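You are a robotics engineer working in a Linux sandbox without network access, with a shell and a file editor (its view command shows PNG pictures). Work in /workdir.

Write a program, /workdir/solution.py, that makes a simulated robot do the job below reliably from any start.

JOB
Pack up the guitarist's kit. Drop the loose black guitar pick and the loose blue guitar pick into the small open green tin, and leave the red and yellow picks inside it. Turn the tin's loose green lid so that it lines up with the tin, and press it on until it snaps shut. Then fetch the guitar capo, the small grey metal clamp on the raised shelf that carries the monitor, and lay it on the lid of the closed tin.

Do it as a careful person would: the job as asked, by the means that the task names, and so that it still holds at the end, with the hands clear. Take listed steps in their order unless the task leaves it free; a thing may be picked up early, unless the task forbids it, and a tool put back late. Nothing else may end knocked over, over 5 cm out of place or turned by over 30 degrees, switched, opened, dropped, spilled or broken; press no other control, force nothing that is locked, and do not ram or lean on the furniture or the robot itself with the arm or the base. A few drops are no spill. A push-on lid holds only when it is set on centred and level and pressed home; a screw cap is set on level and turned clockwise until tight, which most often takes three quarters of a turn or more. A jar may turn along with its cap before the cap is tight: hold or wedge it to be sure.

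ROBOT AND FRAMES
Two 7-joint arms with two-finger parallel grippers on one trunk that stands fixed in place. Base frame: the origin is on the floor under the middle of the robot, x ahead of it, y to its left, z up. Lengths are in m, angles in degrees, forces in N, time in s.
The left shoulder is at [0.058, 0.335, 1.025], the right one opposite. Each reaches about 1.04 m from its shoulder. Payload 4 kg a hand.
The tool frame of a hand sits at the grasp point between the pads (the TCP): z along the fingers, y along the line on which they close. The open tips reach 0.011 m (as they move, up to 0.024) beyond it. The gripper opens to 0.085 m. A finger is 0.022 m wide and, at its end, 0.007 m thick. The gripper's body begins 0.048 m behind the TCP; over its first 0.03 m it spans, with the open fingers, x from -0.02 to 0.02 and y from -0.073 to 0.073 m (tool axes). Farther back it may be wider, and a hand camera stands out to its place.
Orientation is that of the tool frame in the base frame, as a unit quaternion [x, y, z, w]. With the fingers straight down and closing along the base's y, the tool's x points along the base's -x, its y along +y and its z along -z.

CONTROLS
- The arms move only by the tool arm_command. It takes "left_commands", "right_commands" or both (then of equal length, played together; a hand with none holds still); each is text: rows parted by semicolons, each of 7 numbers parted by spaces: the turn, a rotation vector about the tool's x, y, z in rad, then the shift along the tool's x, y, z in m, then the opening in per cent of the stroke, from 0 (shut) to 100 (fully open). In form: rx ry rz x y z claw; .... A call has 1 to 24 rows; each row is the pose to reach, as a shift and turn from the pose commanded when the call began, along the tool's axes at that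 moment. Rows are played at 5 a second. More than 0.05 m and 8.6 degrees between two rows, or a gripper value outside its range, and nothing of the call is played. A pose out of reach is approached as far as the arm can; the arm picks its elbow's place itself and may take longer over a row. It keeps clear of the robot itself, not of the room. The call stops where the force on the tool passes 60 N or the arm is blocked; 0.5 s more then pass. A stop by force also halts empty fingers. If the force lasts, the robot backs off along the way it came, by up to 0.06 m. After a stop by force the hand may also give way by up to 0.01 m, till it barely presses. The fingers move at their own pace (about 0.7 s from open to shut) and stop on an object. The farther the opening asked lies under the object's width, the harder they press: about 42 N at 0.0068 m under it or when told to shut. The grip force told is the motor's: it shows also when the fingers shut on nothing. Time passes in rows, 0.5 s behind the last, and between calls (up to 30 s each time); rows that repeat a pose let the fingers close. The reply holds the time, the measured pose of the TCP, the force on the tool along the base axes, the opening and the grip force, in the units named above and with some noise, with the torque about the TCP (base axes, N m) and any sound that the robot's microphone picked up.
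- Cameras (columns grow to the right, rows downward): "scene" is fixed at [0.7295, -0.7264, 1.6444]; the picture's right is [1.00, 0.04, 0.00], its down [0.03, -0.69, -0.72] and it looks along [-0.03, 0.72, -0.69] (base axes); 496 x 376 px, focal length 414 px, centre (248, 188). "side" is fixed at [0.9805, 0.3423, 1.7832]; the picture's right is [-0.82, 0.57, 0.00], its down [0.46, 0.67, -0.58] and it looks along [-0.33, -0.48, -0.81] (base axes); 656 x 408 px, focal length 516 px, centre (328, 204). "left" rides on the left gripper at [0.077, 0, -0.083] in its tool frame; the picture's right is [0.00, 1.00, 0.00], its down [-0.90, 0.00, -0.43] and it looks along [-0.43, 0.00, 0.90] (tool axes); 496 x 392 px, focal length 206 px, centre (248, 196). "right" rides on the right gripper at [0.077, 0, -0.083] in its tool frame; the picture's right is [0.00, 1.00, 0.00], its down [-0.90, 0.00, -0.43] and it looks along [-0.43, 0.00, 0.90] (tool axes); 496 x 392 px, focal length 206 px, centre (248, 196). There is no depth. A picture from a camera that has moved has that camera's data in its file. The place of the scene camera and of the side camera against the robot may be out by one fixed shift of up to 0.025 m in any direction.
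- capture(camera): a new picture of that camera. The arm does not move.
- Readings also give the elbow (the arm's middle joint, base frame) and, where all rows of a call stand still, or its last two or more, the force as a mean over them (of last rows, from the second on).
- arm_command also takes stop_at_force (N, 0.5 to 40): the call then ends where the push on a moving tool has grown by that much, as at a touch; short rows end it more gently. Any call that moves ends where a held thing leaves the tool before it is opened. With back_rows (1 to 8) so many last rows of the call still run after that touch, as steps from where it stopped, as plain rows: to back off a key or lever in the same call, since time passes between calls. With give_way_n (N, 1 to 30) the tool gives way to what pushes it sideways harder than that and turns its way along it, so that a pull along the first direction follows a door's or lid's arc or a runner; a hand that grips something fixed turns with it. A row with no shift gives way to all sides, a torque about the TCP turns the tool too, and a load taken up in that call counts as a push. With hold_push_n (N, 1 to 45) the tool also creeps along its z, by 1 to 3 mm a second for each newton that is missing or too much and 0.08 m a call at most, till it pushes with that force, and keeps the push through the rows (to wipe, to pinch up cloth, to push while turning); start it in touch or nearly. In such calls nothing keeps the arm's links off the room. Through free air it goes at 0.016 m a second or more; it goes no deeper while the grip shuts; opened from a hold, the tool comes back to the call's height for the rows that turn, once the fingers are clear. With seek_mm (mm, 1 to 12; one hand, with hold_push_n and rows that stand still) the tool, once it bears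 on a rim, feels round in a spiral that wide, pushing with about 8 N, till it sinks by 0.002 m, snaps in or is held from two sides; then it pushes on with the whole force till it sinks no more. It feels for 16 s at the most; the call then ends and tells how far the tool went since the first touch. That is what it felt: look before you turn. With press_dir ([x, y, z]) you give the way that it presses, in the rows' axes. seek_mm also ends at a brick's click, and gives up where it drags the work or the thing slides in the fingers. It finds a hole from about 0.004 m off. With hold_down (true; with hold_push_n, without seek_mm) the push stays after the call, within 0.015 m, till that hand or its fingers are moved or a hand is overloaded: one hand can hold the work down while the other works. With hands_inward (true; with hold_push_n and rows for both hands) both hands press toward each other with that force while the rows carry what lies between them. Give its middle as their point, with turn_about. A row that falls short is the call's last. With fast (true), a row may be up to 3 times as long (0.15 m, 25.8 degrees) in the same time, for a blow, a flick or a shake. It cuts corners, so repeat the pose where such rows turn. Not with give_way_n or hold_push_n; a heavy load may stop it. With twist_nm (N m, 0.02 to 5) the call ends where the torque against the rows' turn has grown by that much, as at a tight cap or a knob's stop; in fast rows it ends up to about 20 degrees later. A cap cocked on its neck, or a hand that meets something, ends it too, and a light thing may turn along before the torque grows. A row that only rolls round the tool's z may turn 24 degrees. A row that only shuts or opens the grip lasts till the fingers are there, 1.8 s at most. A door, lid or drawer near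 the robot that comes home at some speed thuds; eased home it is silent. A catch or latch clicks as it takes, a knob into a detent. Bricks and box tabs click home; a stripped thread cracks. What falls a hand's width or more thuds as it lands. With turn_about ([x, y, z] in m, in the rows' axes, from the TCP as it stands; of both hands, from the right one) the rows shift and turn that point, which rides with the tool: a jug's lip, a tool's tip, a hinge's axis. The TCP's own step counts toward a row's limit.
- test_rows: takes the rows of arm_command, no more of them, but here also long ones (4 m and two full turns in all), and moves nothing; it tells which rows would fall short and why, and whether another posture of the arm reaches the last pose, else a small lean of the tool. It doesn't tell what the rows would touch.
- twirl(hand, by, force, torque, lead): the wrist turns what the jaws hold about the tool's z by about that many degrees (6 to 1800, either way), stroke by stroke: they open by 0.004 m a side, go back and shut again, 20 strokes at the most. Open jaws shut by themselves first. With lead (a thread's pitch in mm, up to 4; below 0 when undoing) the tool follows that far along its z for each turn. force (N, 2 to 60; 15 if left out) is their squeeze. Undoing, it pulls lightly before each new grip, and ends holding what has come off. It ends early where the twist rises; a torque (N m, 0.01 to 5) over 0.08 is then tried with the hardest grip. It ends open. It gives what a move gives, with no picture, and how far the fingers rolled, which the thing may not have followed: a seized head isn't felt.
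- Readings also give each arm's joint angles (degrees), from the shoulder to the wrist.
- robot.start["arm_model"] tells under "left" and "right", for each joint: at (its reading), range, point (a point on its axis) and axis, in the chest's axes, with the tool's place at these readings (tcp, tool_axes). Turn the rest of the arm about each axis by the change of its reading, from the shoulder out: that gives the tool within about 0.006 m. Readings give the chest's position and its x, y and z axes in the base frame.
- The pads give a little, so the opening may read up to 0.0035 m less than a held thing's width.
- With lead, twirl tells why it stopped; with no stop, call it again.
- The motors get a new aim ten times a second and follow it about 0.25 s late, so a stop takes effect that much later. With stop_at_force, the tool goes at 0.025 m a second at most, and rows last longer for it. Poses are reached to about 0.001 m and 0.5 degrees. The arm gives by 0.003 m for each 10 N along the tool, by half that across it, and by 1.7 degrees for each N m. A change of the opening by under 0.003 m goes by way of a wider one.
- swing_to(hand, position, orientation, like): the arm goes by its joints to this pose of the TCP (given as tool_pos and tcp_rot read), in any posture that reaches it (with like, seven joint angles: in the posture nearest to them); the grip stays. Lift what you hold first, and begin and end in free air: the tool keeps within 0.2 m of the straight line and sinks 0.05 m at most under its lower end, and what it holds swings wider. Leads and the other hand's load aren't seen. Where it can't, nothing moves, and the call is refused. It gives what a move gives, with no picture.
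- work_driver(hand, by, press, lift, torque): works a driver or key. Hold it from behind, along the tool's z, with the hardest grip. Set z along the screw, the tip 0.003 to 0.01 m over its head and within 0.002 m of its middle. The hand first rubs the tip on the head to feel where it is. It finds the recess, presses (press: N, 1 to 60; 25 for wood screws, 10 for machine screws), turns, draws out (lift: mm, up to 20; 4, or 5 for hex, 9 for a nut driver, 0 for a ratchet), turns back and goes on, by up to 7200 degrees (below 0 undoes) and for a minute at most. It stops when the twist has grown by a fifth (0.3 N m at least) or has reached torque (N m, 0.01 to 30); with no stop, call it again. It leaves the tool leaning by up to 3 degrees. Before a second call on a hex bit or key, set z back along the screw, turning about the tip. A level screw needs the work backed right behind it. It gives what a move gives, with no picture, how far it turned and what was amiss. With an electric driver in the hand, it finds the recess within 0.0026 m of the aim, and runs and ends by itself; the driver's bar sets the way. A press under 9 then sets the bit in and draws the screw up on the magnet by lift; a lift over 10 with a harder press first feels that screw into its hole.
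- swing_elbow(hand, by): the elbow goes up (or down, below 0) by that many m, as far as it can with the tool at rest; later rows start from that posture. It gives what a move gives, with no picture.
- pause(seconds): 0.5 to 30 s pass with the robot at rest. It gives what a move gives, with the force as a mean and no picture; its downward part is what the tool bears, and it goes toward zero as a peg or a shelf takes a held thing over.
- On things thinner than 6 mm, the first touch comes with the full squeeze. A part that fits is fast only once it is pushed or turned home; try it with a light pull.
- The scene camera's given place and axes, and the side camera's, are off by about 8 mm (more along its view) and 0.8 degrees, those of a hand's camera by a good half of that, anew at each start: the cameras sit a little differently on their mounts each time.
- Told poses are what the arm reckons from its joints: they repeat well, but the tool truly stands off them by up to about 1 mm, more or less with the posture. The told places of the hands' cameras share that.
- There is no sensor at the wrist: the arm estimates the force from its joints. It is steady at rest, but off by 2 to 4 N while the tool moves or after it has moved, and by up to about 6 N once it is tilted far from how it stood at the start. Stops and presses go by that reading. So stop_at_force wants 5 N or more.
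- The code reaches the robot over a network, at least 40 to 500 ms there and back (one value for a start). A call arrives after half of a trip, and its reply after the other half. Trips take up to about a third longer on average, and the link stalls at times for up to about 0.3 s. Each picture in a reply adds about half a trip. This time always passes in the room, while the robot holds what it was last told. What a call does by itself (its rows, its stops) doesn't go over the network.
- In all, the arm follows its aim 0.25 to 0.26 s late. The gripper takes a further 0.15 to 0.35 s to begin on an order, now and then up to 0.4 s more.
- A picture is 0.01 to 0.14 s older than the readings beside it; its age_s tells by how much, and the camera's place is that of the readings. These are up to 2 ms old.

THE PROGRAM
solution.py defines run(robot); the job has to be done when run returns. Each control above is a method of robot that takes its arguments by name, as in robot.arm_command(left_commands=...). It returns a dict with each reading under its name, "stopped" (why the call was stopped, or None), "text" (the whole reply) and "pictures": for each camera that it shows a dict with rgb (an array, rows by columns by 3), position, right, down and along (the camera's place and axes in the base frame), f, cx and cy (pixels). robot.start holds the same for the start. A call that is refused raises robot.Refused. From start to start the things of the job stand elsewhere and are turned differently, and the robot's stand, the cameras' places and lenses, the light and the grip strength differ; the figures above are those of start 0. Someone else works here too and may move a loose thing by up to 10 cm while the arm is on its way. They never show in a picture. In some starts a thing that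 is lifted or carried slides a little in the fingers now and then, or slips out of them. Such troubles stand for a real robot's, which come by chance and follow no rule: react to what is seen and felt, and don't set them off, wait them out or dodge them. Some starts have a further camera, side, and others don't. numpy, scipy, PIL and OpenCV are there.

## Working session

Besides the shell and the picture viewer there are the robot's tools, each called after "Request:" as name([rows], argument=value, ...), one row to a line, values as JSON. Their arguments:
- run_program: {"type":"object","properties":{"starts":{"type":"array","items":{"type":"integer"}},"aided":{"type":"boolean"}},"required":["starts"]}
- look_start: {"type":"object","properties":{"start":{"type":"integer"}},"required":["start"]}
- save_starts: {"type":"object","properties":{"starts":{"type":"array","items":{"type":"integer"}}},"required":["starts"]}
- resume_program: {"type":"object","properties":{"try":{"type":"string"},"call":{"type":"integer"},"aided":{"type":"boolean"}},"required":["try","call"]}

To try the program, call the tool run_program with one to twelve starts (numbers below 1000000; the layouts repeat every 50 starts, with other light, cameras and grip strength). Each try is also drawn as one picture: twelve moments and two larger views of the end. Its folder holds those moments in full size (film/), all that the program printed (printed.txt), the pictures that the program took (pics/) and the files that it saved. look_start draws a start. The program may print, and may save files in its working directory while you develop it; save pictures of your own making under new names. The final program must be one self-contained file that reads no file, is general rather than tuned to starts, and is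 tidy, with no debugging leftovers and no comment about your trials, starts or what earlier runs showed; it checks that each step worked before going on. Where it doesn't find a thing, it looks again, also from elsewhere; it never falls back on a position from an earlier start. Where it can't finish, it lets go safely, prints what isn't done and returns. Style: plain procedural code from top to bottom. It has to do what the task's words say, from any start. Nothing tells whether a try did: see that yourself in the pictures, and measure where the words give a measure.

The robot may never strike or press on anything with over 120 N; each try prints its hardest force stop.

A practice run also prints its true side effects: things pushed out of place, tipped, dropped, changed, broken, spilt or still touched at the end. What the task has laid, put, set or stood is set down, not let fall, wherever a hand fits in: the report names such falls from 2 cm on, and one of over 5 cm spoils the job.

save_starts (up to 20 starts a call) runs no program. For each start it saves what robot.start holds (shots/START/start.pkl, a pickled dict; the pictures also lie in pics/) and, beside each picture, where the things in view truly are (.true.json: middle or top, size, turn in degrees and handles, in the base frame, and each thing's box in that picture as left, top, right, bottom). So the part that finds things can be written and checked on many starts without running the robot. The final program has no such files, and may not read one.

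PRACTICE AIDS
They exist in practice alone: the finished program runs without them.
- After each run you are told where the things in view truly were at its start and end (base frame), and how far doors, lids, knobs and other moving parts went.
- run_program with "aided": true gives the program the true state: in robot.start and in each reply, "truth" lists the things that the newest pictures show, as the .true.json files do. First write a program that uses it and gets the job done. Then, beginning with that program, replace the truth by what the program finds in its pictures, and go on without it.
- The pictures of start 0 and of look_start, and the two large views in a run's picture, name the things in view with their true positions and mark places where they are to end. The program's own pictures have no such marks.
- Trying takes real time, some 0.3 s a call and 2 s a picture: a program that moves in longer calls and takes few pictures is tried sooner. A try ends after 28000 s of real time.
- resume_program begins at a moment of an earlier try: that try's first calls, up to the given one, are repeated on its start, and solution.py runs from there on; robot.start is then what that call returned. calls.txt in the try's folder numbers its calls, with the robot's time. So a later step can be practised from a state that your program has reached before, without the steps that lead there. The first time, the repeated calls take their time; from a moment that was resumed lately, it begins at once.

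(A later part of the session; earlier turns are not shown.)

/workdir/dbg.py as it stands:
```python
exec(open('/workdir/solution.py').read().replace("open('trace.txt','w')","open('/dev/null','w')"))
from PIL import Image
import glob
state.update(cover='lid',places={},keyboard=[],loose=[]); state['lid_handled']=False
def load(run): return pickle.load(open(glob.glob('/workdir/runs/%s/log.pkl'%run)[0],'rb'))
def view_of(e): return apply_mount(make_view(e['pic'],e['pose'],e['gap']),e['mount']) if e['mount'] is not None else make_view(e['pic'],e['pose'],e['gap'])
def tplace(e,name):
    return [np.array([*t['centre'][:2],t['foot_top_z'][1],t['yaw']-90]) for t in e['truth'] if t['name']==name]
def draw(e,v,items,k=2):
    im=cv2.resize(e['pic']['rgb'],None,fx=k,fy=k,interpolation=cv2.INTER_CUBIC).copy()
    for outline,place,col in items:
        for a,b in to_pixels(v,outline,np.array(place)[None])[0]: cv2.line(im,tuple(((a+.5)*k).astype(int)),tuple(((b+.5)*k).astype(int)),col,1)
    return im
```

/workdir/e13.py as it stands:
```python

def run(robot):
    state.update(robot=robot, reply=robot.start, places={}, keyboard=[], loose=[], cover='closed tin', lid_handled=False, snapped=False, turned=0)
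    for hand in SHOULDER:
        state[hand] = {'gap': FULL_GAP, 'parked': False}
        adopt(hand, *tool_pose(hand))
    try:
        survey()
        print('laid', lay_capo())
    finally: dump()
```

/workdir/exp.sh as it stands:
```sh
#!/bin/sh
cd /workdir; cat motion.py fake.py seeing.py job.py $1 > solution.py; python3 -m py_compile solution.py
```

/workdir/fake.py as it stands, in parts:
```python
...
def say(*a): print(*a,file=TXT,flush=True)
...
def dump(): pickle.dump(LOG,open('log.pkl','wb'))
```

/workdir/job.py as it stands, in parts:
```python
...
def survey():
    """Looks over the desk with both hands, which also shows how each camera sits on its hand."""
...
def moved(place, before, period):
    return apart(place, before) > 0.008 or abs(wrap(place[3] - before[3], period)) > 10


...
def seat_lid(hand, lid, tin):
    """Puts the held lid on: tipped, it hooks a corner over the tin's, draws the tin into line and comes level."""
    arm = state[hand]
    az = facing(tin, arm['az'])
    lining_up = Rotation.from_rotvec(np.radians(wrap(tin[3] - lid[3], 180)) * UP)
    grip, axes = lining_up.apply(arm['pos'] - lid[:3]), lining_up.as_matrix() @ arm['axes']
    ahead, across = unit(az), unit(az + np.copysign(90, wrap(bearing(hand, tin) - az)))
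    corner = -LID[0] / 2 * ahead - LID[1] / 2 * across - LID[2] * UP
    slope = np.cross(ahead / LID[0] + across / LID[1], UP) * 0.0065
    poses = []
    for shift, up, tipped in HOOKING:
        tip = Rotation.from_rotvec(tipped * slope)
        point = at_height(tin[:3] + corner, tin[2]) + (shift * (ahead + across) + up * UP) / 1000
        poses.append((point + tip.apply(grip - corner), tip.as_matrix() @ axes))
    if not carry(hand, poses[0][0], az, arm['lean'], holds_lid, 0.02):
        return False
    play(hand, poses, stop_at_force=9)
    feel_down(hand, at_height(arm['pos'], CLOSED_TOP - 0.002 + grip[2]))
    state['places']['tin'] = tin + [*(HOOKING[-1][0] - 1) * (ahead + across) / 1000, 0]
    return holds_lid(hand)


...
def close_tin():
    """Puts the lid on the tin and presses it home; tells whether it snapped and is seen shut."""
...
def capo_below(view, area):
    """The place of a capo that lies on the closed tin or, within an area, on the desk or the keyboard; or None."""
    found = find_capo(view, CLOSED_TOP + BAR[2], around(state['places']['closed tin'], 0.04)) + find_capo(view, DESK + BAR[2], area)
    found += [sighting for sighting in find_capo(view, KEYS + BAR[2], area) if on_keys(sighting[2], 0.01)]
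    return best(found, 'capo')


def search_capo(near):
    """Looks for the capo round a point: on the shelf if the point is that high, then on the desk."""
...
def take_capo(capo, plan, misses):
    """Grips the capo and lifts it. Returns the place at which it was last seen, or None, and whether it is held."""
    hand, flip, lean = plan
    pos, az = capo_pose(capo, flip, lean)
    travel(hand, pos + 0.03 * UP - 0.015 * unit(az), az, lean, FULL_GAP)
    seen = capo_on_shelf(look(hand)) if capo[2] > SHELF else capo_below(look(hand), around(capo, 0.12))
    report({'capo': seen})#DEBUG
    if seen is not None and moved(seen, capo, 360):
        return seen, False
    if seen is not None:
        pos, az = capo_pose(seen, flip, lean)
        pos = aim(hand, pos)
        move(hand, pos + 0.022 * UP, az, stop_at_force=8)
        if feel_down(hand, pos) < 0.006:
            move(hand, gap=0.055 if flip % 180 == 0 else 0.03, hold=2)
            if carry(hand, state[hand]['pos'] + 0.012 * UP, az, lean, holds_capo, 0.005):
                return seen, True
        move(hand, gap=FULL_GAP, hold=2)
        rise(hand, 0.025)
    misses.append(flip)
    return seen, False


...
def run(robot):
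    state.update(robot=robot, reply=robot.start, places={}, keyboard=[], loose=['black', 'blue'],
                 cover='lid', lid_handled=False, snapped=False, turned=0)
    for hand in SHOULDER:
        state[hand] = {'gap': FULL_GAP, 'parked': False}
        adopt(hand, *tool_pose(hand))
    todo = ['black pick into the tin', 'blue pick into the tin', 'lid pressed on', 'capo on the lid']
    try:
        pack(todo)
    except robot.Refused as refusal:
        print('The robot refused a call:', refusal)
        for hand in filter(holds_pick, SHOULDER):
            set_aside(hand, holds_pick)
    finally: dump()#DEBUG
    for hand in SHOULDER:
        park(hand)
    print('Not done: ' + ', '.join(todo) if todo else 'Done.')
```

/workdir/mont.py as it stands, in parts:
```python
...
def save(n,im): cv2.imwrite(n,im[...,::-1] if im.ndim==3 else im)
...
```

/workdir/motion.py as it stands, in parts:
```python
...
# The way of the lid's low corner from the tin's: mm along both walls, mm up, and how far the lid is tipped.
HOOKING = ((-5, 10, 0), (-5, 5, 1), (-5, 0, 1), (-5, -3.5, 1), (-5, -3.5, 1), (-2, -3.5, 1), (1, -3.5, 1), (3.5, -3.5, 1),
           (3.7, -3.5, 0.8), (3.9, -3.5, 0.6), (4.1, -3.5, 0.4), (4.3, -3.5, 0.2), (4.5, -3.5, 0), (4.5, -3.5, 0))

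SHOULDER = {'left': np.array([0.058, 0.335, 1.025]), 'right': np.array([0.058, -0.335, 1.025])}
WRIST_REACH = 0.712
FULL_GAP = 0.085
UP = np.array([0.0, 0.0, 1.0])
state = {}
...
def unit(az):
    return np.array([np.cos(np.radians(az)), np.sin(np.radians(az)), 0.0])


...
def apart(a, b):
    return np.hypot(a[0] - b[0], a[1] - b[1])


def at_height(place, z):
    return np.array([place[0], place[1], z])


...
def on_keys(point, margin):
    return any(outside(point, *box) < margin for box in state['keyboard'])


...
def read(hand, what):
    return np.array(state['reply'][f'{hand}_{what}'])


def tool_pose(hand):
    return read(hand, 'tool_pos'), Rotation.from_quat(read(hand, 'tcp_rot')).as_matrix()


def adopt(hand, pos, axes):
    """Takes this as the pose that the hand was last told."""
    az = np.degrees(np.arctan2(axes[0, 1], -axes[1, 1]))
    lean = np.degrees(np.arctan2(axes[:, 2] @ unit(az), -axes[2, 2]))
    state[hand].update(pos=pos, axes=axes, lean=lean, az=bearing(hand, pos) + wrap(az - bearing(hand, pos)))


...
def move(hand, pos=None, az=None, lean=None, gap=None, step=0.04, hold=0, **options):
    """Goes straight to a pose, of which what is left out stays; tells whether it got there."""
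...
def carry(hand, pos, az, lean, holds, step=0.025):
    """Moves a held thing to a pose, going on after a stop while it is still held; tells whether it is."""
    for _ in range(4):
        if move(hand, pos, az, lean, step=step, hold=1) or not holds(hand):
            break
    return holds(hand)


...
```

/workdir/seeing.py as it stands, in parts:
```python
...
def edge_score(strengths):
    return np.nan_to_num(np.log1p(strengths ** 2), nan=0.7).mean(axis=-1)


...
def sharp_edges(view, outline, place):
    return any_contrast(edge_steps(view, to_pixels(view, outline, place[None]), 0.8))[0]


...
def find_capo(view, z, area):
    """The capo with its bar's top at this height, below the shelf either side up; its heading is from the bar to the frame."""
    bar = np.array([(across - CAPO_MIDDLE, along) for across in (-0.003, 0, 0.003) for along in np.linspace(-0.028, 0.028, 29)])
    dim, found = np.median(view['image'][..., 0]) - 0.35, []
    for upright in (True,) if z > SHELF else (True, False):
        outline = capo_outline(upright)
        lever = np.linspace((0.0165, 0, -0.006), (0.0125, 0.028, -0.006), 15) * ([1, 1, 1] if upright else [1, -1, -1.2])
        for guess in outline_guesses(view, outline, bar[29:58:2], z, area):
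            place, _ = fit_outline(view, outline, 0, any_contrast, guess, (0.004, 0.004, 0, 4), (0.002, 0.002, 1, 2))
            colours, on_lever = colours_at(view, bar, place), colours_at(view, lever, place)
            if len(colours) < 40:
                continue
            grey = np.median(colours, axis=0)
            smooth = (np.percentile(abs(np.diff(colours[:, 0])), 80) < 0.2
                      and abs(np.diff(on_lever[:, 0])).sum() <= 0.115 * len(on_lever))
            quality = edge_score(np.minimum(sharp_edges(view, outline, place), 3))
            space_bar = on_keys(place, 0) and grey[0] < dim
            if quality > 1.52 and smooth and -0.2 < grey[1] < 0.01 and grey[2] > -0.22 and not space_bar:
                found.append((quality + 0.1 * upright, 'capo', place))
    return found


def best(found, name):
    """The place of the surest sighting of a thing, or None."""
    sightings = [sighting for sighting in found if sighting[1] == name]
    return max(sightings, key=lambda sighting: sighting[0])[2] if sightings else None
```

```bash
cd /workdir; python3 - <<'E'
s=open('seeing.py').read()
a=s.index("            if len(colours) < 40:"); b=s.index('def best(')
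s=s[:a]+'''            if len(colours) < 40 or len(on_lever) < 4:
                continue
            grey = np.median(colours, axis=0)
            smooth = np.percentile(abs(np.diff(colours[:, 0])), 80) < 0.2 and abs(np.diff(on_lever[:, 0])).mean() < 0.123
            just_keys = on_keys(place, 0.01) and (grey[0] < dim or np.median(on_lever[:, 2]) > 0.15)
            quality = edge_score(np.minimum(sharp_edges(view, outline, place), 3))
            if quality > 1.52 and smooth and -0.2 < grey[1] < 0.01 and grey[2] > -0.3 and not just_keys:
                found.append((quality + 0.1 * upright, 'capo', place))
    return found


'''+s[b:]
s=s.replace("np.median(view['image'][..., 0]) - 0.35, []","np.median(view['image'][..., 0]) - 0.6, []")
open('seeing.py','w').write(s)
s=open('job.py').read()
s=s.replace('''    return best(found, 'capo')


def search_capo''','''    return best([sighting for sighting in found if sum(apart(sighting[2], place) < 0.015 for place in state['no capo']) < 2], 'capo')


def search_capo''')
s=s.replace('''    if seen is not None and moved(seen, capo, 360):
        return seen, False
    if seen is not None:
''','''    if seen is None:
        state['no capo'].append(capo)
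    elif moved(seen, capo, 360):
        return seen, False
    else:
''')
s=s.replace("cover='lid', lid_handled=False, snapped=False, turned=0)","cover='lid', lid_handled=False, snapped=False, turned=0, no_capo=[])").replace("state['no capo']","state['no_capo']")
open('job.py','w').write(s)
for f in('e14.py','e13.py','e10.py'):
    s=open(f).read(); s=s.replace("turned=0)","turned=0, no_capo=[])"); open(f,'w').write(s)
s=open('dbg.py').read(); s=s.replace("loose=[]);","loose=[],no_capo=[]);"); open('dbg.py','w').write(s)
E
./exp.sh e14.py; cat e10.py
```

```text
def truth(hand):
    t=state['robot'].capture(camera=hand)['truth']
    out={}
    for x in t:
        if x['name'] in('pick tin','tin lid'): out[x['name']]=(np.array([*x['centre'][:2],x['foot_top_z'][1],x['yaw']-90]),x['tilt'])
    return out
def hook(hand, lid, goal):
    arm=state[hand]
    ahead,left=unit(arm['az']),unit(arm['az']+90)
    corner=-LID[0]/2*ahead-LID[1]/2*left-LID[2]*UP
    poses=[]
    for shift,up,tilt in ((-4,4,1),(-4,0,1),(-4,-3.5,1),(-4,-3.5,1),(-1.5,-3.5,1),(1,-3.5,1),(3,-3.5,1),(3.2,-3.5,.8),(3.4,-3.5,.6),(3.6,-3.5,.4),(3.8,-3.5,.2),(4,-3.5,0),(4,-3.5,0)):
        turn=Rotation.from_rotvec(tilt*(0.085*ahead-0.065*left)).as_matrix()
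        at=at_height(goal[:3]+corner,DESK+TIN[2])+(shift*(ahead+left)+up*UP)/1000
        poses.append((at+turn@(arm['pos']-lid[:3]-corner),turn@arm['axes']))
    return play(hand,poses,stop_at_force=9)
def run(robot):
    state.update(robot=robot,reply=robot.start,snapped=False)
    hand='left' if read('left','finger_force')>5 else 'right'
    state[hand]={'gap':0.055}; adopt(hand,*tool_pose(hand)); lean=round(state[hand]['lean']/5-0.4)*5+2
    move(hand,lean=lean,hold=1)
    top=state[hand]['pos'][2]
    tr=truth(hand); tin=tr['pick tin'][0]
    for du,dv,dt in ((0,0,0),(2,0,0),(-2,0,0),(0,2,0),(0,-2,0),(2,2,0),(-2,-2,0),(0,0,2),(0,0,-2),(1.5,-1.5,1.5),(-1.5,1.5,-1.5),(0,0,3.5),(0,0,-3.5),(3,3,0),(-3,-3,0)):
        tr=truth(hand); tin=tr['pick tin'][0] if 'pick tin' in tr else tin; lid=tr['tin lid'][0]
        az=state[hand]['az']
        goal=tin+[*(du*unit(az)+dv*unit(az+90))/1000,dt]
        move(hand,state[hand]['pos']+at_height(goal-lid,0),az+wrap(goal[3]-lid[3],180),lean,hold=1)
        tr=truth(hand); lid=tr['tin lid'][0]; z0=read(hand,'tool_pos')[2]-lid[2]
        st=hook(hand,lid,goal)
        z1=read(hand,'tool_pos')[2]-z0; f1=read(hand,'force')[2]
        feel_down(hand,at_height(state[hand]['pos'],z0+CLOSED_TOP-0.003))
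        t2=truth(hand)
        if 'pick tin' in t2: moved=(t2['pick tin'][0]-tin)*[1000,1000,1000,1]
        else: moved=None; tin=t2['tin lid'][0]
        print((du,dv,dt),'stop',bool(st),'z %.4f F %.1f -> %.4f'%(z1,f1,read(hand,'tool_pos')[2]-z0),'lid',t2['tin lid'],'tin moved',moved,state['snapped'])
        if state['snapped']: return
        move(hand,at_height(state[hand]['pos'],top),lean=lean,step=0.004,hold=1)
```

Request:
resume_program(try="024_start72", call=73, aided=true)

```text
start 72: the program ran to its end; ended at 310 s after 75 calls; force stops 0; side effects: capo tipped; picture: runs/032_start72/film.png
truly, at the start (base frame, m): guitar pick middle [0.532, 0.124, 0.821], turned 70.0 degrees; pick tin middle [0.671, -0.014, 0.83], turned -31.0 degrees; guitar pick middle [0.592, 0.11, 0.821], turned -160.0 degrees; guitar capo middle [0.988, -0.308, 0.987], turned -93.0 degrees; tin lid middle [0.63, 0.2, 0.824], turned -90.0 degrees
truly, at the end (base frame, m): pick tin middle [0.68, -0.019, 0.83], turned -34.0 degrees; guitar capo middle [0.679, -0.017, 0.853], turned -81.0 degrees; tin lid middle [0.68, -0.019, 0.838], turned -34.0 degrees; ctrl key middle [0.71, -0.128, 0.827], slid to -0.0 (shut 0.0, open 0.002); shift key middle [0.728, -0.135, 0.827], slid to -0.0 (shut 0.0, open 0.002); caps key middle [0.747, -0.131, 0.827], slid to -0.0 (shut 0.0, open 0.002); tab key middle [0.765, -0.128, 0.827], slid to -0.0 (shut 0.0, open 0.002); grave key middle [0.783, -0.124, 0.827], slid to -0.0 (shut 0.0, open 0.002); fn key middle [0.71, -0.154, 0.827], slid to -0.0 (shut 0.0, open 0.002); letter a key middle [0.747, -0.156, 0.827], slid to -0.0 (shut 0.0, open 0.002); letter q key middle [0.765, -0.151, 0.827], slid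 to -0.0 (shut 0.0, open 0.002); one key middle [0.783, -0.142, 0.827], slid to -0.0 (shut 0.0, open 0.002); escape key middle [0.801, -0.128, 0.827], slid to -0.0 (shut 0.0, open 0.002); letter z key middle [0.728, -0.165, 0.827], slid to -0.0 (shut 0.0, open 0.002); alt key middle [0.71, -0.177, 0.827], slid to -0.0 (shut 0.0, open 0.002); letter s key middle [0.747, -0.174, 0.827], slid to -0.0 (shut 0.0, open 0.002)
truly, parts that move: ctrl key slides from 0 (shut) to 2 (open) mm: -0 at the start, -0 to -0 on the way, -0 at the end; shift key slides from 0 (shut) to 2 (open) mm: -0 at the start, -0 to -0 on the way, -0 at the end; caps key slides from 0 (shut) to 2 (open) mm: -0 at the start, -0 to -0 on the way, -0 at the end; fn key slides from 0 (shut) to 2 (open) mm: -0 at the start, -0 to -0 on the way, -0 at the end; tab key slides from 0 (shut) to 2 (open) mm: -0 at the start, -0 to -0 on the way, -0 at the end; grave key slides from 0 (shut) to 2 (open) mm: -0 at the start, -0 to -0 on the way, -0 at the end; letter a key slides from 0 (shut) to 2 (open) mm: -0 at the start, -0 to -0 on the way, -0 at the end; letter z key slides from 0 (shut) to 2 (open) mm: -0 at the start, -0 to -0 on the way, -0 at the end
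laid True 4
```

Request:
resume_program(try="024_start79", call=83, aided=true)

```text
start 79: the program ran to its end; ended at 315 s after 88 calls; force stops 0; side effects: capo was dropped, not set down; picture: runs/033_start79/film.png
truly, at the start (base frame, m): guitar pick middle [0.516, 0.038, 0.821], turned -156.0 degrees; pick tin middle [0.602, 0.082, 0.83], turned 87.0 degrees; guitar pick middle [0.831, 0.098, 0.821], turned 140.0 degrees; guitar capo middle [0.988, -0.308, 0.987], turned -93.0 degrees; tin lid middle [0.63, 0.2, 0.824], turned -90.0 degrees; guitar pick middle [0.583, 0.085, 0.825], turned 177.0 degrees; guitar pick middle [0.619, 0.083, 0.825], turned 177.0 degrees
truly, at the end (base frame, m): guitar pick middle [0.605, 0.081, 0.825], turned -143.0 degrees; pick tin middle [0.606, 0.08, 0.83], turned 86.0 degrees; guitar pick middle [0.606, 0.081, 0.827], turned 153.0 degrees; guitar capo middle [0.607, 0.082, 0.852], turned -161.0 degrees; tin lid middle [0.606, 0.08, 0.838], turned -94.0 degrees; guitar pick middle [0.622, 0.081, 0.825], turned 177.0 degrees; guitar pick middle [0.586, 0.083, 0.825], turned 177.0 degrees; ctrl key middle [0.71, -0.128, 0.827], slid to -0.0 (shut 0.0, open 0.002); shift key middle [0.728, -0.135, 0.827], slid to -0.0 (shut 0.0, open 0.002); caps key middle [0.747, -0.131, 0.827], slid to -0.0 (shut 0.0, open 0.002); fn key middle [0.71, -0.154, 0.827], slid to -0.0 (shut 0.0, open 0.002); tab key middle [0.765, -0.128, 0.827], slid to -0.0 (shut 0.0, open 0.002); grave key middle [0.783, -0.124, 0.827], slid to -0.0 (shut 0.0, open 0.002); letter z key middle [0.728, -0.165, 0.827], slid to -0.0 (shut 0.0, open 0.002); letter a key middle [0.747, -0.156, 0.827], slid to -0.0 (shut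 0.0, open 0.002); alt key middle [0.71, -0.177, 0.827], slid to -0.0 (shut 0.0, open 0.002)
truly, parts that move: forward arrow key slides from 0 (shut) to 2 (open) mm: -0 at the start, -0 to -0 on the way, -0 at the end; keypad zero key slides from 0 (shut) to 2 (open) mm: -0 at the start, -0 to -0 on the way, -0 at the end; down arrow key slides from 0 (shut) to 2 (open) mm: -0 at the start, -0 to -0 on the way, -0 at the end; back arrow key slides from 0 (shut) to 2 (open) mm: -0 at the start, -0 to -0 on the way, -0 at the end; keypad dot key slides from 0 (shut) to 2 (open) mm: -0 at the start, -0 to -0 on the way, -0 at the end; second ctrl key slides from 0 (shut) to 2 (open) mm: -0 at the start, -0 to -0 on the way, -0 at the end; pop filter turns from 0 (shut) to -60 (open) degrees: -0 at the start, -0 to -0 on the way, -0 at the end; second fn key slides from 0 (shut) to 2 (open) mm: -0 at the start, -0 to -0 on the way, -0 at the end
laid True 4
```

```bash
cd /workdir; cat tr.sh; grep -n -B3 -A12 "bring_lid" runs/024_start80/trace.txt | ./tr.sh | head -60; grep -n "capture" runs/024_start80/calls.txt | sed -n 10,22p | cut -c1-100
```

```text
#!/bin/sh
sed 's/np.float64//g; s/{.stop_at_force.: \([0-9]*\)}/s\1/; s/; the commanded pose is now the measured one//; s/err \[[^]]*\]//; s/stopped in row/row/' | cut -c1-${1:-170}
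117-  l t=183 [0.6312 0.201  0.8399] -0 12  F [1.3, 0.8, -0.2] g 0.0661 22.6   
118-  l t=185 [0.6312 0.201  0.8739] -0 12  F [3.4, 0.9, -0.9] g 0.0661 22.9   
119-  l t=188 [0.5834 0.1292 0.8739] -74 12  F [1.8, 1.3, -1.4] g 0.0661 23.3   
120:LOOK 17 left bring_lid
121-   saw lid [  0.581    0.1299   0.8586 -73.5   ] off [-1.   0.9] z -2.4 turn 0.5 tilt 0
122-   saw tin [  0.6109   0.0332   0.84   -73.2812] off [-1.1  0.2] z 0.0 turn -0.3 tilt 0
123-  l t=191 [0.6077 0.035  0.8733] -74 12  F [1.1, 0.2, -0.8] g 0.0661 22.7   
124-  l t=195 [0.6195 0.0286 0.8598] -74 12  F [1.9, 2.6, 3.6] g 0.0661 23.5   s9
125-  l t=196 [0.6195 0.0286 0.8553] -74 12  F [0.9, 1.7, 2.9] g 0.0661 23.3 TOUCH  s5
126-  l t=198 [0.6176 0.0282 0.8592] -74 12  F [0.2, 1.5, 1.2] g 0.0783 0.0   
127-  l t=199 [0.6176 0.0282 0.8892] -74 12  F [-0.3, -0.2, 0.0] g 0.0783 0.0   
128-  l t=201 [0.6176 0.0282 0.8892] -74 12  F [-0.6, 0.0, 0.6] g 0.0 18.8   
129-  l t=202 [0.6169 0.0244 0.8798] -74 12  F [1.8, 1.3, 2.0] g 0.0 18.7   s8
130-  l t=204 [0.6169 0.0244 0.8658] -74 12  F [2.2, 0.0, 3.1] g 0.0 13.4 TOUCH  s5
131-  l t=207 [0.6174 0.0243 0.8703] -74 12  F [-1.5, 2.3, 25.1] g 0.0 12.6   {'hold_push_n': 25}
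132-  l t=209 [0.6189 0.0233 0.8685] -74 12  F [-2.4, 2.4, 37.5] g 0.0 13.2   {'hold_push_n': 38}
--
186-  l t=291 [0.6197 0.1296 0.8399] -74 12  F [2.0, 1.4, 0.2] g 0.0661 22.4   
187-  l t=292 [0.6197 0.1296 0.8739] -74 12  F [2.7, 0.8, -1.9] g 0.0661 22.2   
188-  l t=294 [0.5839 0.1292 0.8739] -73 12  F [2.8, 1.1, 0.4] g 0.0661 22.7   
189:LOOK 25 left bring_lid
190-   saw lid [  0.584    0.1283   0.8579 -73.25  ] off [-1.   0.3] z -2.1 turn -0.2 tilt 0
191-   saw tin [  0.6128   0.0315   0.84   -73.2812] off [-1.2 -0.5] z 0.0 turn 0.7 tilt 0
192-  l t=297 [0.6069 0.037  0.874 ] -73 12  F [2.3, -0.9, -0.1] g 0.0661 22.6   
193-  l t=300 [0.6188 0.0307 0.8605] -73 12  F [0.4, 1.1, 5.1] g 0.0661 22.0   s9
194-  l t=302 [0.6188 0.0307 0.856 ] -73 12  F [1.1, 0.6, 2.1] g 0.0661 21.6 TOUCH  s5
195-  l t=303 [0.619  0.0309 0.8641] -73 12  F [1.5, 0.5, 0.4] g 0.0779 0.1   
196-  l t=304 [0.619  0.0309 0.8941] -73 12  F [1.9, 0.0, 0.2] g 0.0779 0.0   
197-  l t=307 [0.619  0.0309 0.8941] -73 12  F [1.7, -0.2, 0.6] g 0.0 18.4   
198-  l t=308 [0.6189 0.0254 0.8798] -73 12  F [2.7, 0.3, 1.2] g 0.0 18.6   s8
199-  l t=310 [0.6189 0.0254 0.8658] -73 12  F [2.9, 0.9, 2.5] g 0.0 19.0 TOUCH  s5
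200-  l t=312 [0.6188 0.0254 0.8707] -73 12  F [-1.5, 4.1, 24.9] g 0.0 13.5   {'hold_push_n': 25}
201-  l t=315 [0.6212 0.0241 0.8686] -73 12  F [-3.8, 5.4, 37.5] g 0.0 12.4   {'hold_push_n': 38}
--
240-  l t=375 [0.7093 0.0685 0.8399] -74 12  F [1.4, -1.4, 0.7] g 0.0661 22.9   
241-  l t=377 [0.7093 0.0685 0.8739] -74 12  F [1.9, -0.1, 0.6] g 0.0661 22.9   
242-  l t=379 [0.591  0.1281 0.8739] -75 12  F [2.2, 0.1, 1.6] g 0.0661 22.8   
243:LOOK 31 left bring_lid
244-   saw lid [  0.5906   0.1277   0.8605 -74.5   ] off [-1.4  0.7] z -1.5 turn -0.5 tilt 0
245-   saw tin [  0.6165   0.0306   0.84   -74.0625] off [-0.5 -0.4] z 0.0 turn -0.1 tilt 0
246-  l t=383 [0.6115 0.0348 0.8714] -75 12  F [0.6, 0.8, -0.9] g 0.0661 22.8   
247-  l t=386 [0.6231 0.0281 0.8579] -76 12  F [0.5, 0.1, 0.5] g 0.0661 23.1   s9
248-  l t=387 [0.6231 0.0281 0.8534] -76 12  F [1.3, 0.7, 3.7] g 0.0661 22.6   s5
249-  l t=389 [0.6231 0.0281 0.8534] -76 12  F [-0.2, 0.6, 0.2] g 0.0783 0.1  ['heard: snap'] 
250-  l t=390 [0.6231 0.0281 0.8834] -76 12  F [0.5, 0.6, -1.2] g 0.0783 0.0   
251-SNAP True
252-  l t=392 [0.6212 0.0291 0.8839] -75 12  F [1.8, 0.8, -1.5] g 0.0851 0.1   
253-LOOK 32 left inspect
254-   saw closed tin [  0.6233   0.028    0.842  -75.    ] off [-0.7  1. ] z -1.0 turn 0.0 tilt 0
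255-SEARCH capo None
40:40 95.1 s capture
46:46 105.4 s capture
51:51 121.1 s capture
58:58 133.3 s capture
65:65 145.6 s capture
71:71 156.1 s capture
76:76 170.4 s capture
80:80 176.3 s capture
86:86 188.2 s capture
101:101 219.2 s capture
104:104 228.9 s capture
114:114 248.3 s capture
117:117 253.1 s capture
```

```bash
cd /workdir; python3 - <<'E'
s=open('motion.py').read()
a=s.index('HOOKING = '); b=s.index('\nSHOULDER =')
s=s[:a]+'''HOOKING = ((-5, 10, 0), (-5, 5, 1), (-5, 0, 1), (-5, -5, 1), (-5, -5, 1), (-2, -5, 1), (1, -5, 1), (3.5, -5, 1),
           (3.7, -5, 0.8), (3.9, -5, 0.6), (4.1, -4.8, 0.4), (4.3, -4.5, 0.2), (4.5, -4.2, 0), (4.5, -4.2, 0))
'''+s[b:]
open('motion.py','w').write(s)
s=open('job.py').read()
s=s.replace("UP) * 0.0065","UP) * 0.008")
open('job.py','w').write(s)
E
cat > e15.py <<'E'

def truth(hand):
    t=state['robot'].capture(camera=hand)['truth']
    out={}
    for x in t:
        if x['name'] in('pick tin','tin lid'): out[x['name']]=(np.array([*x['centre'][:2],x['centre'][2]+(0.004 if 'lid' in x['name'] else 0.010),x['yaw']-90]),x['tilt'])
    return out
def run(robot):
    state.update(robot=robot,reply=robot.start,snapped=False,places={})
    hand='left' if read('left','finger_force')>5 else 'right'
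    state[hand]={'gap':0.055}; adopt(hand,*tool_pose(hand)); lean=round(state[hand]['lean']/5-0.4)*5+2
    move(hand,lean=lean,hold=1)
    top=state[hand]['pos'][2]
    for dz,du,dv,dt in ((0,0,0,0),(-2.5,0,0,0),(-3.5,0,0,0),(1.5,0,0,0),(2.5,0,0,0),(-2.5,1.5,1.5,0),(-2.5,-1.5,-1.5,0),(-2.5,1.5,-1.5,1.5),(-2.5,-1.5,1.5,-1.5),(1.5,1.5,1.5,0),(1.5,-1.5,-1.5,0),(1.5,1.5,-1.5,1.5),(1.5,-1.5,1.5,-1.5)):
        az=state[hand]['az']
        tr=truth(hand)
        if 'pick tin' not in tr:
            move(hand,state[hand]['pos']-0.06*unit(az),hold=1); tr=truth(hand)
        tin=tr['pick tin'][0]; lid=tr['tin lid'][0]; z0=read(hand,'tool_pos')[2]-lid[2]
        guess=lid+[*((du*unit(az)+dv*unit(az+90)+dz*UP)/1000),dt]
        ok=seat_lid(hand,guess,tin)
        t2=truth(hand)
        print((dz,du,dv,dt),'tilt0',tr['tin lid'][1],'grip z %.4f'%z0,'-> lid z %.4f'%t2['tin lid'][0][2],'tilt',t2['tin lid'][1],'F',read(hand,'force')[2],'lid-tin',((t2['tin lid'][0]-t2['pick tin'][0])[:2]*1000).round() if 'pick tin' in t2 else None,state['snapped'])
        if state['snapped'] or not ok: return
        move(hand,at_height(state[hand]['pos'],top),lean=lean,step=0.004,hold=1)
E
./exp.sh e15.py
```

```text
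(no output)
```

Request:
resume_program(try="024_start80", call=86, aided=true)

```text
start 80: the program crashed; ended at 193 s after 4 calls; force stops 0; side effects: pick tin/cap is still touched; picture: runs/034_start80/film.png
truly, at the start (base frame, m): guitar pick middle [0.744, -0.029, 0.821], turned 117.0 degrees; pick tin middle [0.608, 0.032, 0.83], turned 16.0 degrees; guitar pick middle [0.747, 0.155, 0.821], turned 62.0 degrees; guitar capo middle [0.988, -0.308, 0.987], turned -93.0 degrees; tin lid middle [0.63, 0.2, 0.824], turned -90.0 degrees
truly, at the end (base frame, m): guitar pick middle [0.611, 0.036, 0.825], turned 152.0 degrees; pick tin middle [0.612, 0.033, 0.83], turned 17.0 degrees; guitar pick middle [0.613, 0.033, 0.827], turned 34.0 degrees; guitar capo middle [0.988, -0.308, 0.987], turned -93.0 degrees; tin lid middle [0.606, 0.036, 0.854], turned -163.0 degrees; guitar pick middle [0.608, 0.052, 0.825], turned 107.0 degrees; guitar pick middle [0.618, 0.017, 0.825], turned 107.0 degrees; ctrl key middle [0.71, -0.128, 0.827], slid to -0.0 (shut 0.0, open 0.002); shift key middle [0.728, -0.135, 0.827], slid to -0.0 (shut 0.0, open 0.002); fn key middle [0.71, -0.154, 0.827], slid to -0.0 (shut 0.0, open 0.002); caps key middle [0.747, -0.131, 0.827], slid to -0.0 (shut 0.0, open 0.002); tab key middle [0.765, -0.128, 0.827], slid to -0.0 (shut 0.0, open 0.002); letter z key middle [0.728, -0.165, 0.827], slid to -0.0 (shut 0.0, open 0.002); alt key middle [0.71, -0.177, 0.827], slid to -0.0 (shut 0.0, open 0.002); letter a key middle [0.747, -0.156, 0.827], slid to -0.0 (shut 0.0, open 0.002); grave key middle [0.783, -0.124, 0.827], slid to -0.0 (shut 0.0, open 0.002)
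truly, parts that move: keypad zero key slides from 0 (shut) to 2 (open) mm: -0 at the start, -0 to -0 on the way, -0 at the end; back arrow key slides from 0 (shut) to 2 (open) mm: -0 at the start, -0 to -0 on the way, -0 at the end; keypad dot key slides from 0 (shut) to 2 (open) mm: -0 at the start, -0 to -0 on the way, -0 at the end; second ctrl key slides from 0 (shut) to 2 (open) mm: -0 at the start, -0 to -0 on the way, -0 at the end; pop filter turns from 0 (shut) to -60 (open) degrees: -0 at the start, -0 to -0 on the way, -0 at the end; keypad enter key slides from 0 (shut) to 2 (open) mm: -0 at the start, -0 to -0 on the way, -0 at the end; keypad two key slides from 0 (shut) to 2 (open) mm: -0 at the start, -0 to -0 on the way, -0 at the end; menu key slides from 0 (shut) to 2 (open) mm: -0 at the start, -0 to -0 on the way, -0 at the end
Traceback (most recent call last):
  File "solution.py", line 1257, in run
    ok=seat_lid(hand,guess,tin)
  File "solution.py", line 958, in seat_lid
    play(hand, poses, stop_at_force=9)
    ~~~~^^^^^^^^^^^^^^^^^^^^^^^^^^^^^^
  File "solution.py", line 171, in play
    state['reply'] = state['robot'].arm_command(**{f'{hand}_commands': text}, **options)
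                     ~~~~~~~~~~~~~~~~~~~~~~~~~~^^^^^^^^^^^^^^^^^^^^^^^^^^^^^^^^^^^^^^^^^
Refused: row 2 steps farther than a row can; nothing moved
```

```bash
cd /workdir; sed -i 's/HOOKING = ((-5, 10, 0), (-5, 5, 1),/HOOKING = ((-5, 10, 0), (-5, 7, 0.5), (-5, 4, 1),/' motion.py; ./exp.sh e15.py
```

```text
(no output)
```

Request:
resume_program(try="024_start80", call=86, aided=true)

```text
start 80: the program ran to its end; ended at 310 s after 79 calls; force stops 0; side effects: pick tin was pushed out of place; pick tin/cap is still touched; picture: runs/035_start80/film.png
truly, at the start (base frame, m): guitar pick middle [0.744, -0.029, 0.821], turned 117.0 degrees; pick tin middle [0.608, 0.032, 0.83], turned 16.0 degrees; guitar pick middle [0.747, 0.155, 0.821], turned 62.0 degrees; guitar capo middle [0.988, -0.308, 0.987], turned -93.0 degrees; tin lid middle [0.63, 0.2, 0.824], turned -90.0 degrees
truly, at the end (base frame, m): pick tin middle [0.687, -0.003, 0.83], turned 20.0 degrees; guitar pick middle [0.687, -0.001, 0.827], turned 36.0 degrees; guitar capo middle [0.988, -0.308, 0.987], turned -93.0 degrees; tin lid middle [0.687, -0.003, 0.853], turned -160.0 degrees; guitar pick middle [0.694, -0.018, 0.825], turned 109.0 degrees; guitar pick middle [0.681, 0.018, 0.825], turned 109.0 degrees; ctrl key middle [0.71, -0.128, 0.827], slid to -0.0 (shut 0.0, open 0.002); shift key middle [0.728, -0.135, 0.827], slid to -0.0 (shut 0.0, open 0.002); caps key middle [0.747, -0.131, 0.827], slid to -0.0 (shut 0.0, open 0.002); tab key middle [0.765, -0.128, 0.827], slid to -0.0 (shut 0.0, open 0.002); fn key middle [0.71, -0.154, 0.827], slid to -0.0 (shut 0.0, open 0.002); grave key middle [0.783, -0.124, 0.827], slid to -0.0 (shut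 0.0, open 0.002); letter a key middle [0.747, -0.156, 0.827], slid to -0.0 (shut 0.0, open 0.002); letter z key middle [0.728, -0.165, 0.827], slid to -0.0 (shut 0.0, open 0.002); letter q key middle [0.765, -0.151, 0.827], slid to -0.0 (shut 0.0, open 0.002); one key middle [0.783, -0.142, 0.827], slid to -0.0 (shut 0.0, open 0.002)
truly, parts that move: ctrl key slides from 0 (shut) to 2 (open) mm: -0 at the start, -0 to -0 on the way, -0 at the end; shift key slides from 0 (shut) to 2 (open) mm: -0 at the start, -0 to -0 on the way, -0 at the end; caps key slides from 0 (shut) to 2 (open) mm: -0 at the start, -0 to -0 on the way, -0 at the end; fn key slides from 0 (shut) to 2 (open) mm: -0 at the start, -0 to -0 on the way, -0 at the end; tab key slides from 0 (shut) to 2 (open) mm: -0 at the start, -0 to -0 on the way, -0 at the end; grave key slides from 0 (shut) to 2 (open) mm: -0 at the start, -0 to -0 on the way, -0 at the end; letter z key slides from 0 (shut) to 2 (open) mm: -0 at the start, -0 to -0 on the way, -0 at the end; letter a key slides from 0 (shut) to 2 (open) mm: -0 at the start, -0 to -0 on the way, -0 at the end
(0, 0, 0, 0) tilt0 0 grip z 0.0112 -> lid z 0.8430 tilt 0 F 5.2 lid-tin [0. 0.] False
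(-2.5, 0, 0, 0) tilt0 0 grip z 0.0114 -> lid z 0.8430 tilt 0 F 3.1 lid-tin [0. 0.] False
(-3.5, 0, 0, 0) tilt0 0 grip z 0.0109 -> lid z 0.8440 tilt 0 F 2.0 lid-tin [ 0. -1.] False
(1.5, 0, 0, 0) tilt0 0 grip z 0.0113 -> lid z 0.8430 tilt 0 F 2.8 lid-tin [0. 0.] False
(2.5, 0, 0, 0) tilt0 0 grip z 0.0109 -> lid z 0.8480 tilt 0 F -0.9 lid-tin [-2.  2.] False
(-2.5, 1.5, 1.5, 0) tilt0 0 grip z 0.0123 -> lid z 0.8430 tilt 0 F 3.2 lid-tin [0. 1.] False
(-2.5, -1.5, -1.5, 0) tilt0 0 grip z 0.0116 -> lid z 0.8440 tilt 1 F 1.6 lid-tin [0. 0.] False
(-2.5, 1.5, -1.5, 1.5) tilt0 1 grip z 0.0144 -> lid z 0.8440 tilt 1 F 3.6 lid-tin [1. 0.] False
(-2.5, -1.5, 1.5, -1.5) tilt0 1 grip z 0.0144 -> lid z 0.8440 tilt 1 F 1.1 lid-tin [0. 0.] False
(1.5, 1.5, 1.5, 0) tilt0 1 grip z 0.0147 -> lid z 0.8430 tilt 1 F 7.7 lid-tin [0. 0.] False
(1.5, -1.5, -1.5, 0) tilt0 1 grip z 0.0151 -> lid z 0.8430 tilt 1 F 5.8 lid-tin [ 1. -1.] False
(1.5, 1.5, -1.5, 1.5) tilt0 1 grip z 0.0145 -> lid z 0.8430 tilt 1 F 4.6 lid-tin [ 0. -1.] False
(1.5, -1.5, 1.5, -1.5) tilt0 1 grip z 0.0149 -> lid z 0.8430 tilt 0 F 6.0 lid-tin [1. 0.] False
```

```bash
cd /workdir; cat > e16.py <<'E'

def run(robot):
    state.update(robot=robot, reply=robot.start, places={}, keyboard=[], loose=[], cover='lid', lid_handled=False, snapped=False, turned=0, no_capo=[])
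    for hand in SHOULDER:
        state[hand] = {'gap': FULL_GAP, 'parked': False}
        adopt(hand, *tool_pose(hand))
    rng=np.random.default_rng(int(robot.start['time']*10)); real=globals()['seat_lid']; count=[0]
    def bad(hand,lid,tin):
        arm=state[hand]; count[0]+=1
        if count[0]>2: return real(hand,lid,tin)
        d=rng.uniform(0.01,0.07); off=-d*unit(arm['az']+rng.uniform(-30,30))
        carry(hand,arm['pos']+at_height(tin-lid,0)+off,None,None,holds_lid)
        say('DROP',d)
        move(hand,gap=FULL_GAP,hold=2); move(hand,gap=0.055,hold=2)
        return False
    globals()['seat_lid']=bad
    try:
        survey()
        print('closed',close_tin(),count[0])
    finally: dump()
E
./exp.sh e16.py; for s in 72 75 79 80; do echo $s; grep -n "LID\|LOOK" runs/024_start$s/trace.txt | grep -B1 -m1 "LID"; grep capture runs/024_start$s/calls.txt | awk '{printf "%s ",$1}'; echo; done
```

```text
72
69:LOOK 11 right stow_pick
72:LID ('right', np.float64(0.0), np.float64(55.78125), 27)
5 7 9 12 14 16 19 26 32 35 42 48 51 55 61 73 76 78 80 89 94 
75
85:LOOK 13 right stow_pick
88:LID ('left', np.float64(0.0), np.float64(18.125), 12)
5 7 9 12 14 16 20 27 34 40 44 47 54 60 65 69 75 87 91 93 102 107 
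79
84:LOOK 13 left stow_pick
87:LID ('left', np.float64(-0.15625), np.float64(-2.65625), 12)
5 7 9 12 14 16 19 26 28 35 41 46 53 59 61 65 71 83 87 89 98 103 
80
99:LOOK 14 right stow_pick
103:LID ('left', np.float64(0.0), np.float64(-72.96875), 12)
5 7 9 12 14 16 20 30 33 40 46 51 58 65 71 76 80 86 101 104 114 117 121 125 129 135 150 153 163 166 170 176 183 187 189 198 204 
```

Request:
resume_program(try="024_start72", call=48, aided=true)

```text
start 72: the program ran to its end; ended at 281 s after 89 calls; force stops 0; side effects: none; picture: runs/036_start72/film.png
truly, at the start (base frame, m): guitar pick middle [0.532, 0.124, 0.821], turned 70.0 degrees; pick tin middle [0.671, -0.014, 0.83], turned -31.0 degrees; guitar pick middle [0.592, 0.11, 0.821], turned -160.0 degrees; guitar capo middle [0.988, -0.308, 0.987], turned -93.0 degrees; tin lid middle [0.63, 0.2, 0.824], turned -90.0 degrees
truly, at the end (base frame, m): guitar pick middle [0.677, -0.016, 0.825], turned 25.0 degrees; pick tin middle [0.676, -0.018, 0.83], turned -34.0 degrees; guitar pick middle [0.678, -0.016, 0.826], turned -154.0 degrees; guitar capo middle [0.988, -0.308, 0.987], turned -93.0 degrees; tin lid middle [0.621, -0.057, 0.836], turned -36.0 degrees; guitar pick middle [0.668, -0.033, 0.825], turned 56.0 degrees; guitar pick middle [0.688, -0.003, 0.825], turned 56.0 degrees; ctrl key middle [0.71, -0.128, 0.827], slid to -0.0 (shut 0.0, open 0.002); fn key middle [0.71, -0.154, 0.827], slid to -0.0 (shut 0.0, open 0.002); shift key middle [0.728, -0.135, 0.827], slid to -0.0 (shut 0.0, open 0.002); alt key middle [0.71, -0.177, 0.827], slid to -0.0 (shut 0.0, open 0.002); letter z key middle [0.728, -0.165, 0.827], slid to -0.0 (shut 0.0, open 0.002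); caps key middle [0.747, -0.131, 0.827], slid to -0.0 (shut 0.0, open 0.002); letter x key middle [0.728, -0.183, 0.827], slid to -0.0 (shut 0.0, open 0.002); letter a key middle [0.747, -0.156, 0.827], slid to -0.0 (shut 0.0, open 0.002); letter c key middle [0.728, -0.202, 0.827], slid to -0.0 (shut 0.0, open 0.002)
truly, parts that move: keypad zero key slides from 0 (shut) to 2 (open) mm: -0 at the start, -0 to -0 on the way, -0 at the end; second ctrl key slides from 0 (shut) to 2 (open) mm: -0 at the start, -0 to -0 on the way, -0 at the end; pop filter turns from 0 (shut) to -60 (open) degrees: -0 at the start, -0 to -0 on the way, -0 at the end; second fn key slides from 0 (shut) to 2 (open) mm: -0 at the start, -0 to -0 on the way, -0 at the end; keypad enter key slides from 0 (shut) to 2 (open) mm: -0 at the start, -0 to -0 on the way, -0 at the end; menu key slides from 0 (shut) to 2 (open) mm: -0 at the start, -0 to -0 on the way, -0 at the end; second shift key slides from 0 (shut) to 2 (open) mm: -0 at the start, -0 to -0 on the way, -0 at the end; second alt key slides from 0 (shut) to 2 (open) mm: -0 at the start, -0 to -0 on the way, -0 at the end
closed False 1
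```

Request:
resume_program(try="024_start79", call=59, aided=true)

```text
start 79: the program ran to its end; ended at 407 s after 160 calls; force stops 0; side effects: none; picture: runs/037_start79/film.png
truly, at the start (base frame, m): guitar pick middle [0.516, 0.038, 0.821], turned -156.0 degrees; pick tin middle [0.602, 0.082, 0.83], turned 87.0 degrees; guitar pick middle [0.831, 0.098, 0.821], turned 140.0 degrees; guitar capo middle [0.988, -0.308, 0.987], turned -93.0 degrees; tin lid middle [0.63, 0.2, 0.824], turned -90.0 degrees; guitar pick middle [0.583, 0.085, 0.825], turned 177.0 degrees; guitar pick middle [0.619, 0.083, 0.825], turned 177.0 degrees
truly, at the end (base frame, m): guitar pick middle [0.601, 0.085, 0.825], turned -142.0 degrees; pick tin middle [0.601, 0.084, 0.83], turned 87.0 degrees; guitar pick middle [0.603, 0.084, 0.827], turned 154.0 degrees; guitar capo middle [0.988, -0.308, 0.987], turned -93.0 degrees; tin lid middle [0.543, 0.098, 0.836], turned -95.0 degrees; guitar pick middle [0.583, 0.087, 0.825], turned 177.0 degrees; guitar pick middle [0.619, 0.085, 0.825], turned 177.0 degrees; ctrl key middle [0.71, -0.128, 0.827], slid to -0.0 (shut 0.0, open 0.002); fn key middle [0.71, -0.154, 0.827], slid to -0.0 (shut 0.0, open 0.002); shift key middle [0.728, -0.135, 0.827], slid to -0.0 (shut 0.0, open 0.002); caps key middle [0.747, -0.131, 0.827], slid to -0.0 (shut 0.0, open 0.002); alt key middle [0.71, -0.177, 0.827], slid to -0.0 (shut 0.0, open 0.002); letter z key middle [0.728, -0.165, 0.827], slid to -0.0 (shut 0.0, open 0.002); letter a key middle [0.747, -0.156, 0.827], slid to -0.0 (shut 0.0, open 0.002); tab key middle [0.765, -0.128, 0.827], slid to -0.0 (shut 0.0, open 0.002); letter x key middle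 [0.728, -0.183, 0.827], slid to -0.0 (shut 0.0, open 0.002)
truly, parts that move: forward arrow key slides from 0 (shut) to 2 (open) mm: -0 at the start, -0 to -0 on the way, -0 at the end; keypad zero key slides from 0 (shut) to 2 (open) mm: -0 at the start, -0 to -0 on the way, -0 at the end; down arrow key slides from 0 (shut) to 2 (open) mm: -0 at the start, -0 to -0 on the way, -0 at the end; back arrow key slides from 0 (shut) to 2 (open) mm: -0 at the start, -0 to -0 on the way, -0 at the end; keypad dot key slides from 0 (shut) to 2 (open) mm: -0 at the start, -0 to -0 on the way, -0 at the end; second ctrl key slides from 0 (shut) to 2 (open) mm: -0 at the start, -0 to -0 on the way, -0 at the end; pop filter turns from 0 (shut) to -60 (open) degrees: -0 at the start, -0 to -0 on the way, -0 at the end; second fn key slides from 0 (shut) to 2 (open) mm: -0 at the start, -0 to -0 on the way, -0 at the end
closed False 1
```

Request:
resume_program(try="024_start80", call=71, aided=true)

```text
start 80: the program ran to its end; ended at 374 s after 98 calls; force stops 0; side effects: none; picture: runs/038_start80/film.png
truly, at the start (base frame, m): guitar pick middle [0.744, -0.029, 0.821], turned 117.0 degrees; pick tin middle [0.608, 0.032, 0.83], turned 16.0 degrees; guitar pick middle [0.747, 0.155, 0.821], turned 62.0 degrees; guitar capo middle [0.988, -0.308, 0.987], turned -93.0 degrees; tin lid middle [0.63, 0.2, 0.824], turned -90.0 degrees
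truly, at the end (base frame, m): guitar pick middle [0.611, 0.036, 0.825], turned 152.0 degrees; pick tin middle [0.612, 0.033, 0.83], turned 17.0 degrees; guitar pick middle [0.613, 0.033, 0.827], turned 34.0 degrees; guitar capo middle [0.988, -0.308, 0.987], turned -93.0 degrees; tin lid middle [0.614, 0.079, 0.839], turned -165.0 degrees; guitar pick middle [0.608, 0.052, 0.825], turned 107.0 degrees; guitar pick middle [0.618, 0.017, 0.825], turned 107.0 degrees; ctrl key middle [0.71, -0.128, 0.827], slid to -0.0 (shut 0.0, open 0.002); shift key middle [0.728, -0.135, 0.827], slid to -0.0 (shut 0.0, open 0.002); caps key middle [0.747, -0.131, 0.827], slid to -0.0 (shut 0.0, open 0.002); fn key middle [0.71, -0.154, 0.827], slid to -0.0 (shut 0.0, open 0.002); tab key middle [0.765, -0.128, 0.827], slid to -0.0 (shut 0.0, open 0.002); grave key middle [0.783, -0.124, 0.827], slid to -0.0 (shut 0.0, open 0.002); letter z key middle [0.728, -0.165, 0.827], slid to -0.0 (shut 0.0, open 0.002); letter a key middle [0.747, -0.156, 0.827], slid to -0.0 (shut 0.0, open 0.002); alt key middle [0.71, -0.177, 0.827], slid to -0.0 (shut 0.0, open 0.002)
truly, parts that move: keypad zero key slides from 0 (shut) to 2 (open) mm: -0 at the start, -0 to -0 on the way, -0 at the end; back arrow key slides from 0 (shut) to 2 (open) mm: -0 at the start, -0 to -0 on the way, -0 at the end; keypad dot key slides from 0 (shut) to 2 (open) mm: -0 at the start, -0 to -0 on the way, -0 at the end; second ctrl key slides from 0 (shut) to 2 (open) mm: -0 at the start, -0 to -0 on the way, -0 at the end; pop filter turns from 0 (shut) to -60 (open) degrees: -0 at the start, -0 to -0 on the way, -0 at the end; keypad enter key slides from 0 (shut) to 2 (open) mm: -0 at the start, -0 to -0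 on the way, -0 at the end; keypad two key slides from 0 (shut) to 2 (open) mm: -0 at the start, -0 to -0 on the way, -0 at the end; menu key slides from 0 (shut) to 2 (open) mm: -0 at the start, -0 to -0 on the way, -0 at the end
closed False 1
```

```bash
cd /workdir; for r in 036_start72 037_start79 038_start80; do echo $r; sed -n '/DROP/,$p' runs/$r/trace.txt | grep -E "LOOK|DROP|LID|SEARCH|saw|SNAP|NUDGE" | cut -c1-130 | head -16; done; python3 - <<'E'
exec(open('/workdir/dbg.py').read())
ims=[]
for r in ('036_start72','037_start79','038_start80'):
    L=load(r); i=[k for k,e in enumerate(L) if e['tag']=='lookouts'][0]
    ims.append(np.vstack([L[i]['pic']['rgb'],L[i+1]['pic']['rgb']]))
Image.fromarray((255*(np.hstack(ims)/255.)**0.7).astype(np.uint8)).save('v/a.png')
E
```

```text
036_start72
DROP 0.06367767505196587
SEARCH lid
LOOK 9 right lookouts
   saw lid [ 0.6232 -0.0582  0.8408 50.9375] off [ 2.2 -1.2] z -11.2 turn -3.1 tilt 13
LID ('right', np.float64(50.9375), np.float64(55.78125), 12)
LOOK 10 right inspect
SEARCH lid
LOOK 11 right lookouts
   saw lid [ 0.623  -0.0582  0.8408 51.0938] off [ 2.  -1.2] z -11.2 turn -2.9 tilt 13
LID ('right', np.float64(51.09375), np.float64(55.78125), 12)
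LOOK 12 right inspect
SEARCH lid
LOOK 13 right lookouts
   saw lid [ 0.6217 -0.058   0.8438 50.4688] off [ 0.7 -1. ] z -8.2 turn -3.5 tilt 13
LID ('right', np.float64(50.46875), np.float64(55.78125), 12)
LOOK 14 right inspect
037_start79
DROP 0.05167511450487042
SEARCH lid
LOOK 9 left lookouts
   saw lid [ 0.5421  0.0968  0.828  -5.625 ] off [-0.9 -1.2] z -25.0 turn -0.6 tilt 14
LID ('left', np.float64(-5.625), np.float64(-3.125), 12)
LOOK 10 left inspect
SEARCH tin
LOOK 11 left lookouts
   saw lid [ 0.542   0.0969  0.828  -5.7812] off [-1.  -1.1] z -25.0 turn -0.8 tilt 14
LOOK 12 right lookouts
LOOK 13 right lookouts
   saw tin [ 0.6034  0.0861  0.84   -2.3438] off [2.4 2.1] z 0.0 turn 0.7 tilt 0
LID ('left', np.float64(-5.78125), np.float64(-2.34375), 12)
LOOK 14 left inspect
SEARCH tin
LOOK 15 left lookouts
038_start80
DROP 0.038554895076274145
SEARCH lid
LOOK 9 left lookouts
   saw lid [  0.6143   0.0764   0.8447 -71.4062] off [ 0.3 -2.6] z -13.3 turn 3.6 tilt 17
LID ('left', np.float64(-71.40625), np.float64(-73.90625), 17)
LOOK 10 left inspect
   saw lid [  0.6103   0.0328   0.832  -73.75  ] off [ -3.7 -46.2] z -26.0 turn 1.2 tilt 17
LID ('left', np.float64(-73.75), np.float64(-73.90625), 12)
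LOOK 11 left inspect
SEARCH lid
LOOK 12 right lookouts
LOOK 13 left lookouts
   saw lid [  0.6144   0.0768   0.8449 -71.7188] off [ 0.4 -2.2] z -13.1 turn 3.3 tilt 17
LID ('left', np.float64(-71.71875), np.float64(-73.90625), 12)
LOOK 14 left inspect
   saw tin [  0.6117   0.0328   0.84   -74.8438] off [-0.3 -0.2] z 0.0 turn -1.8 tilt 0
```

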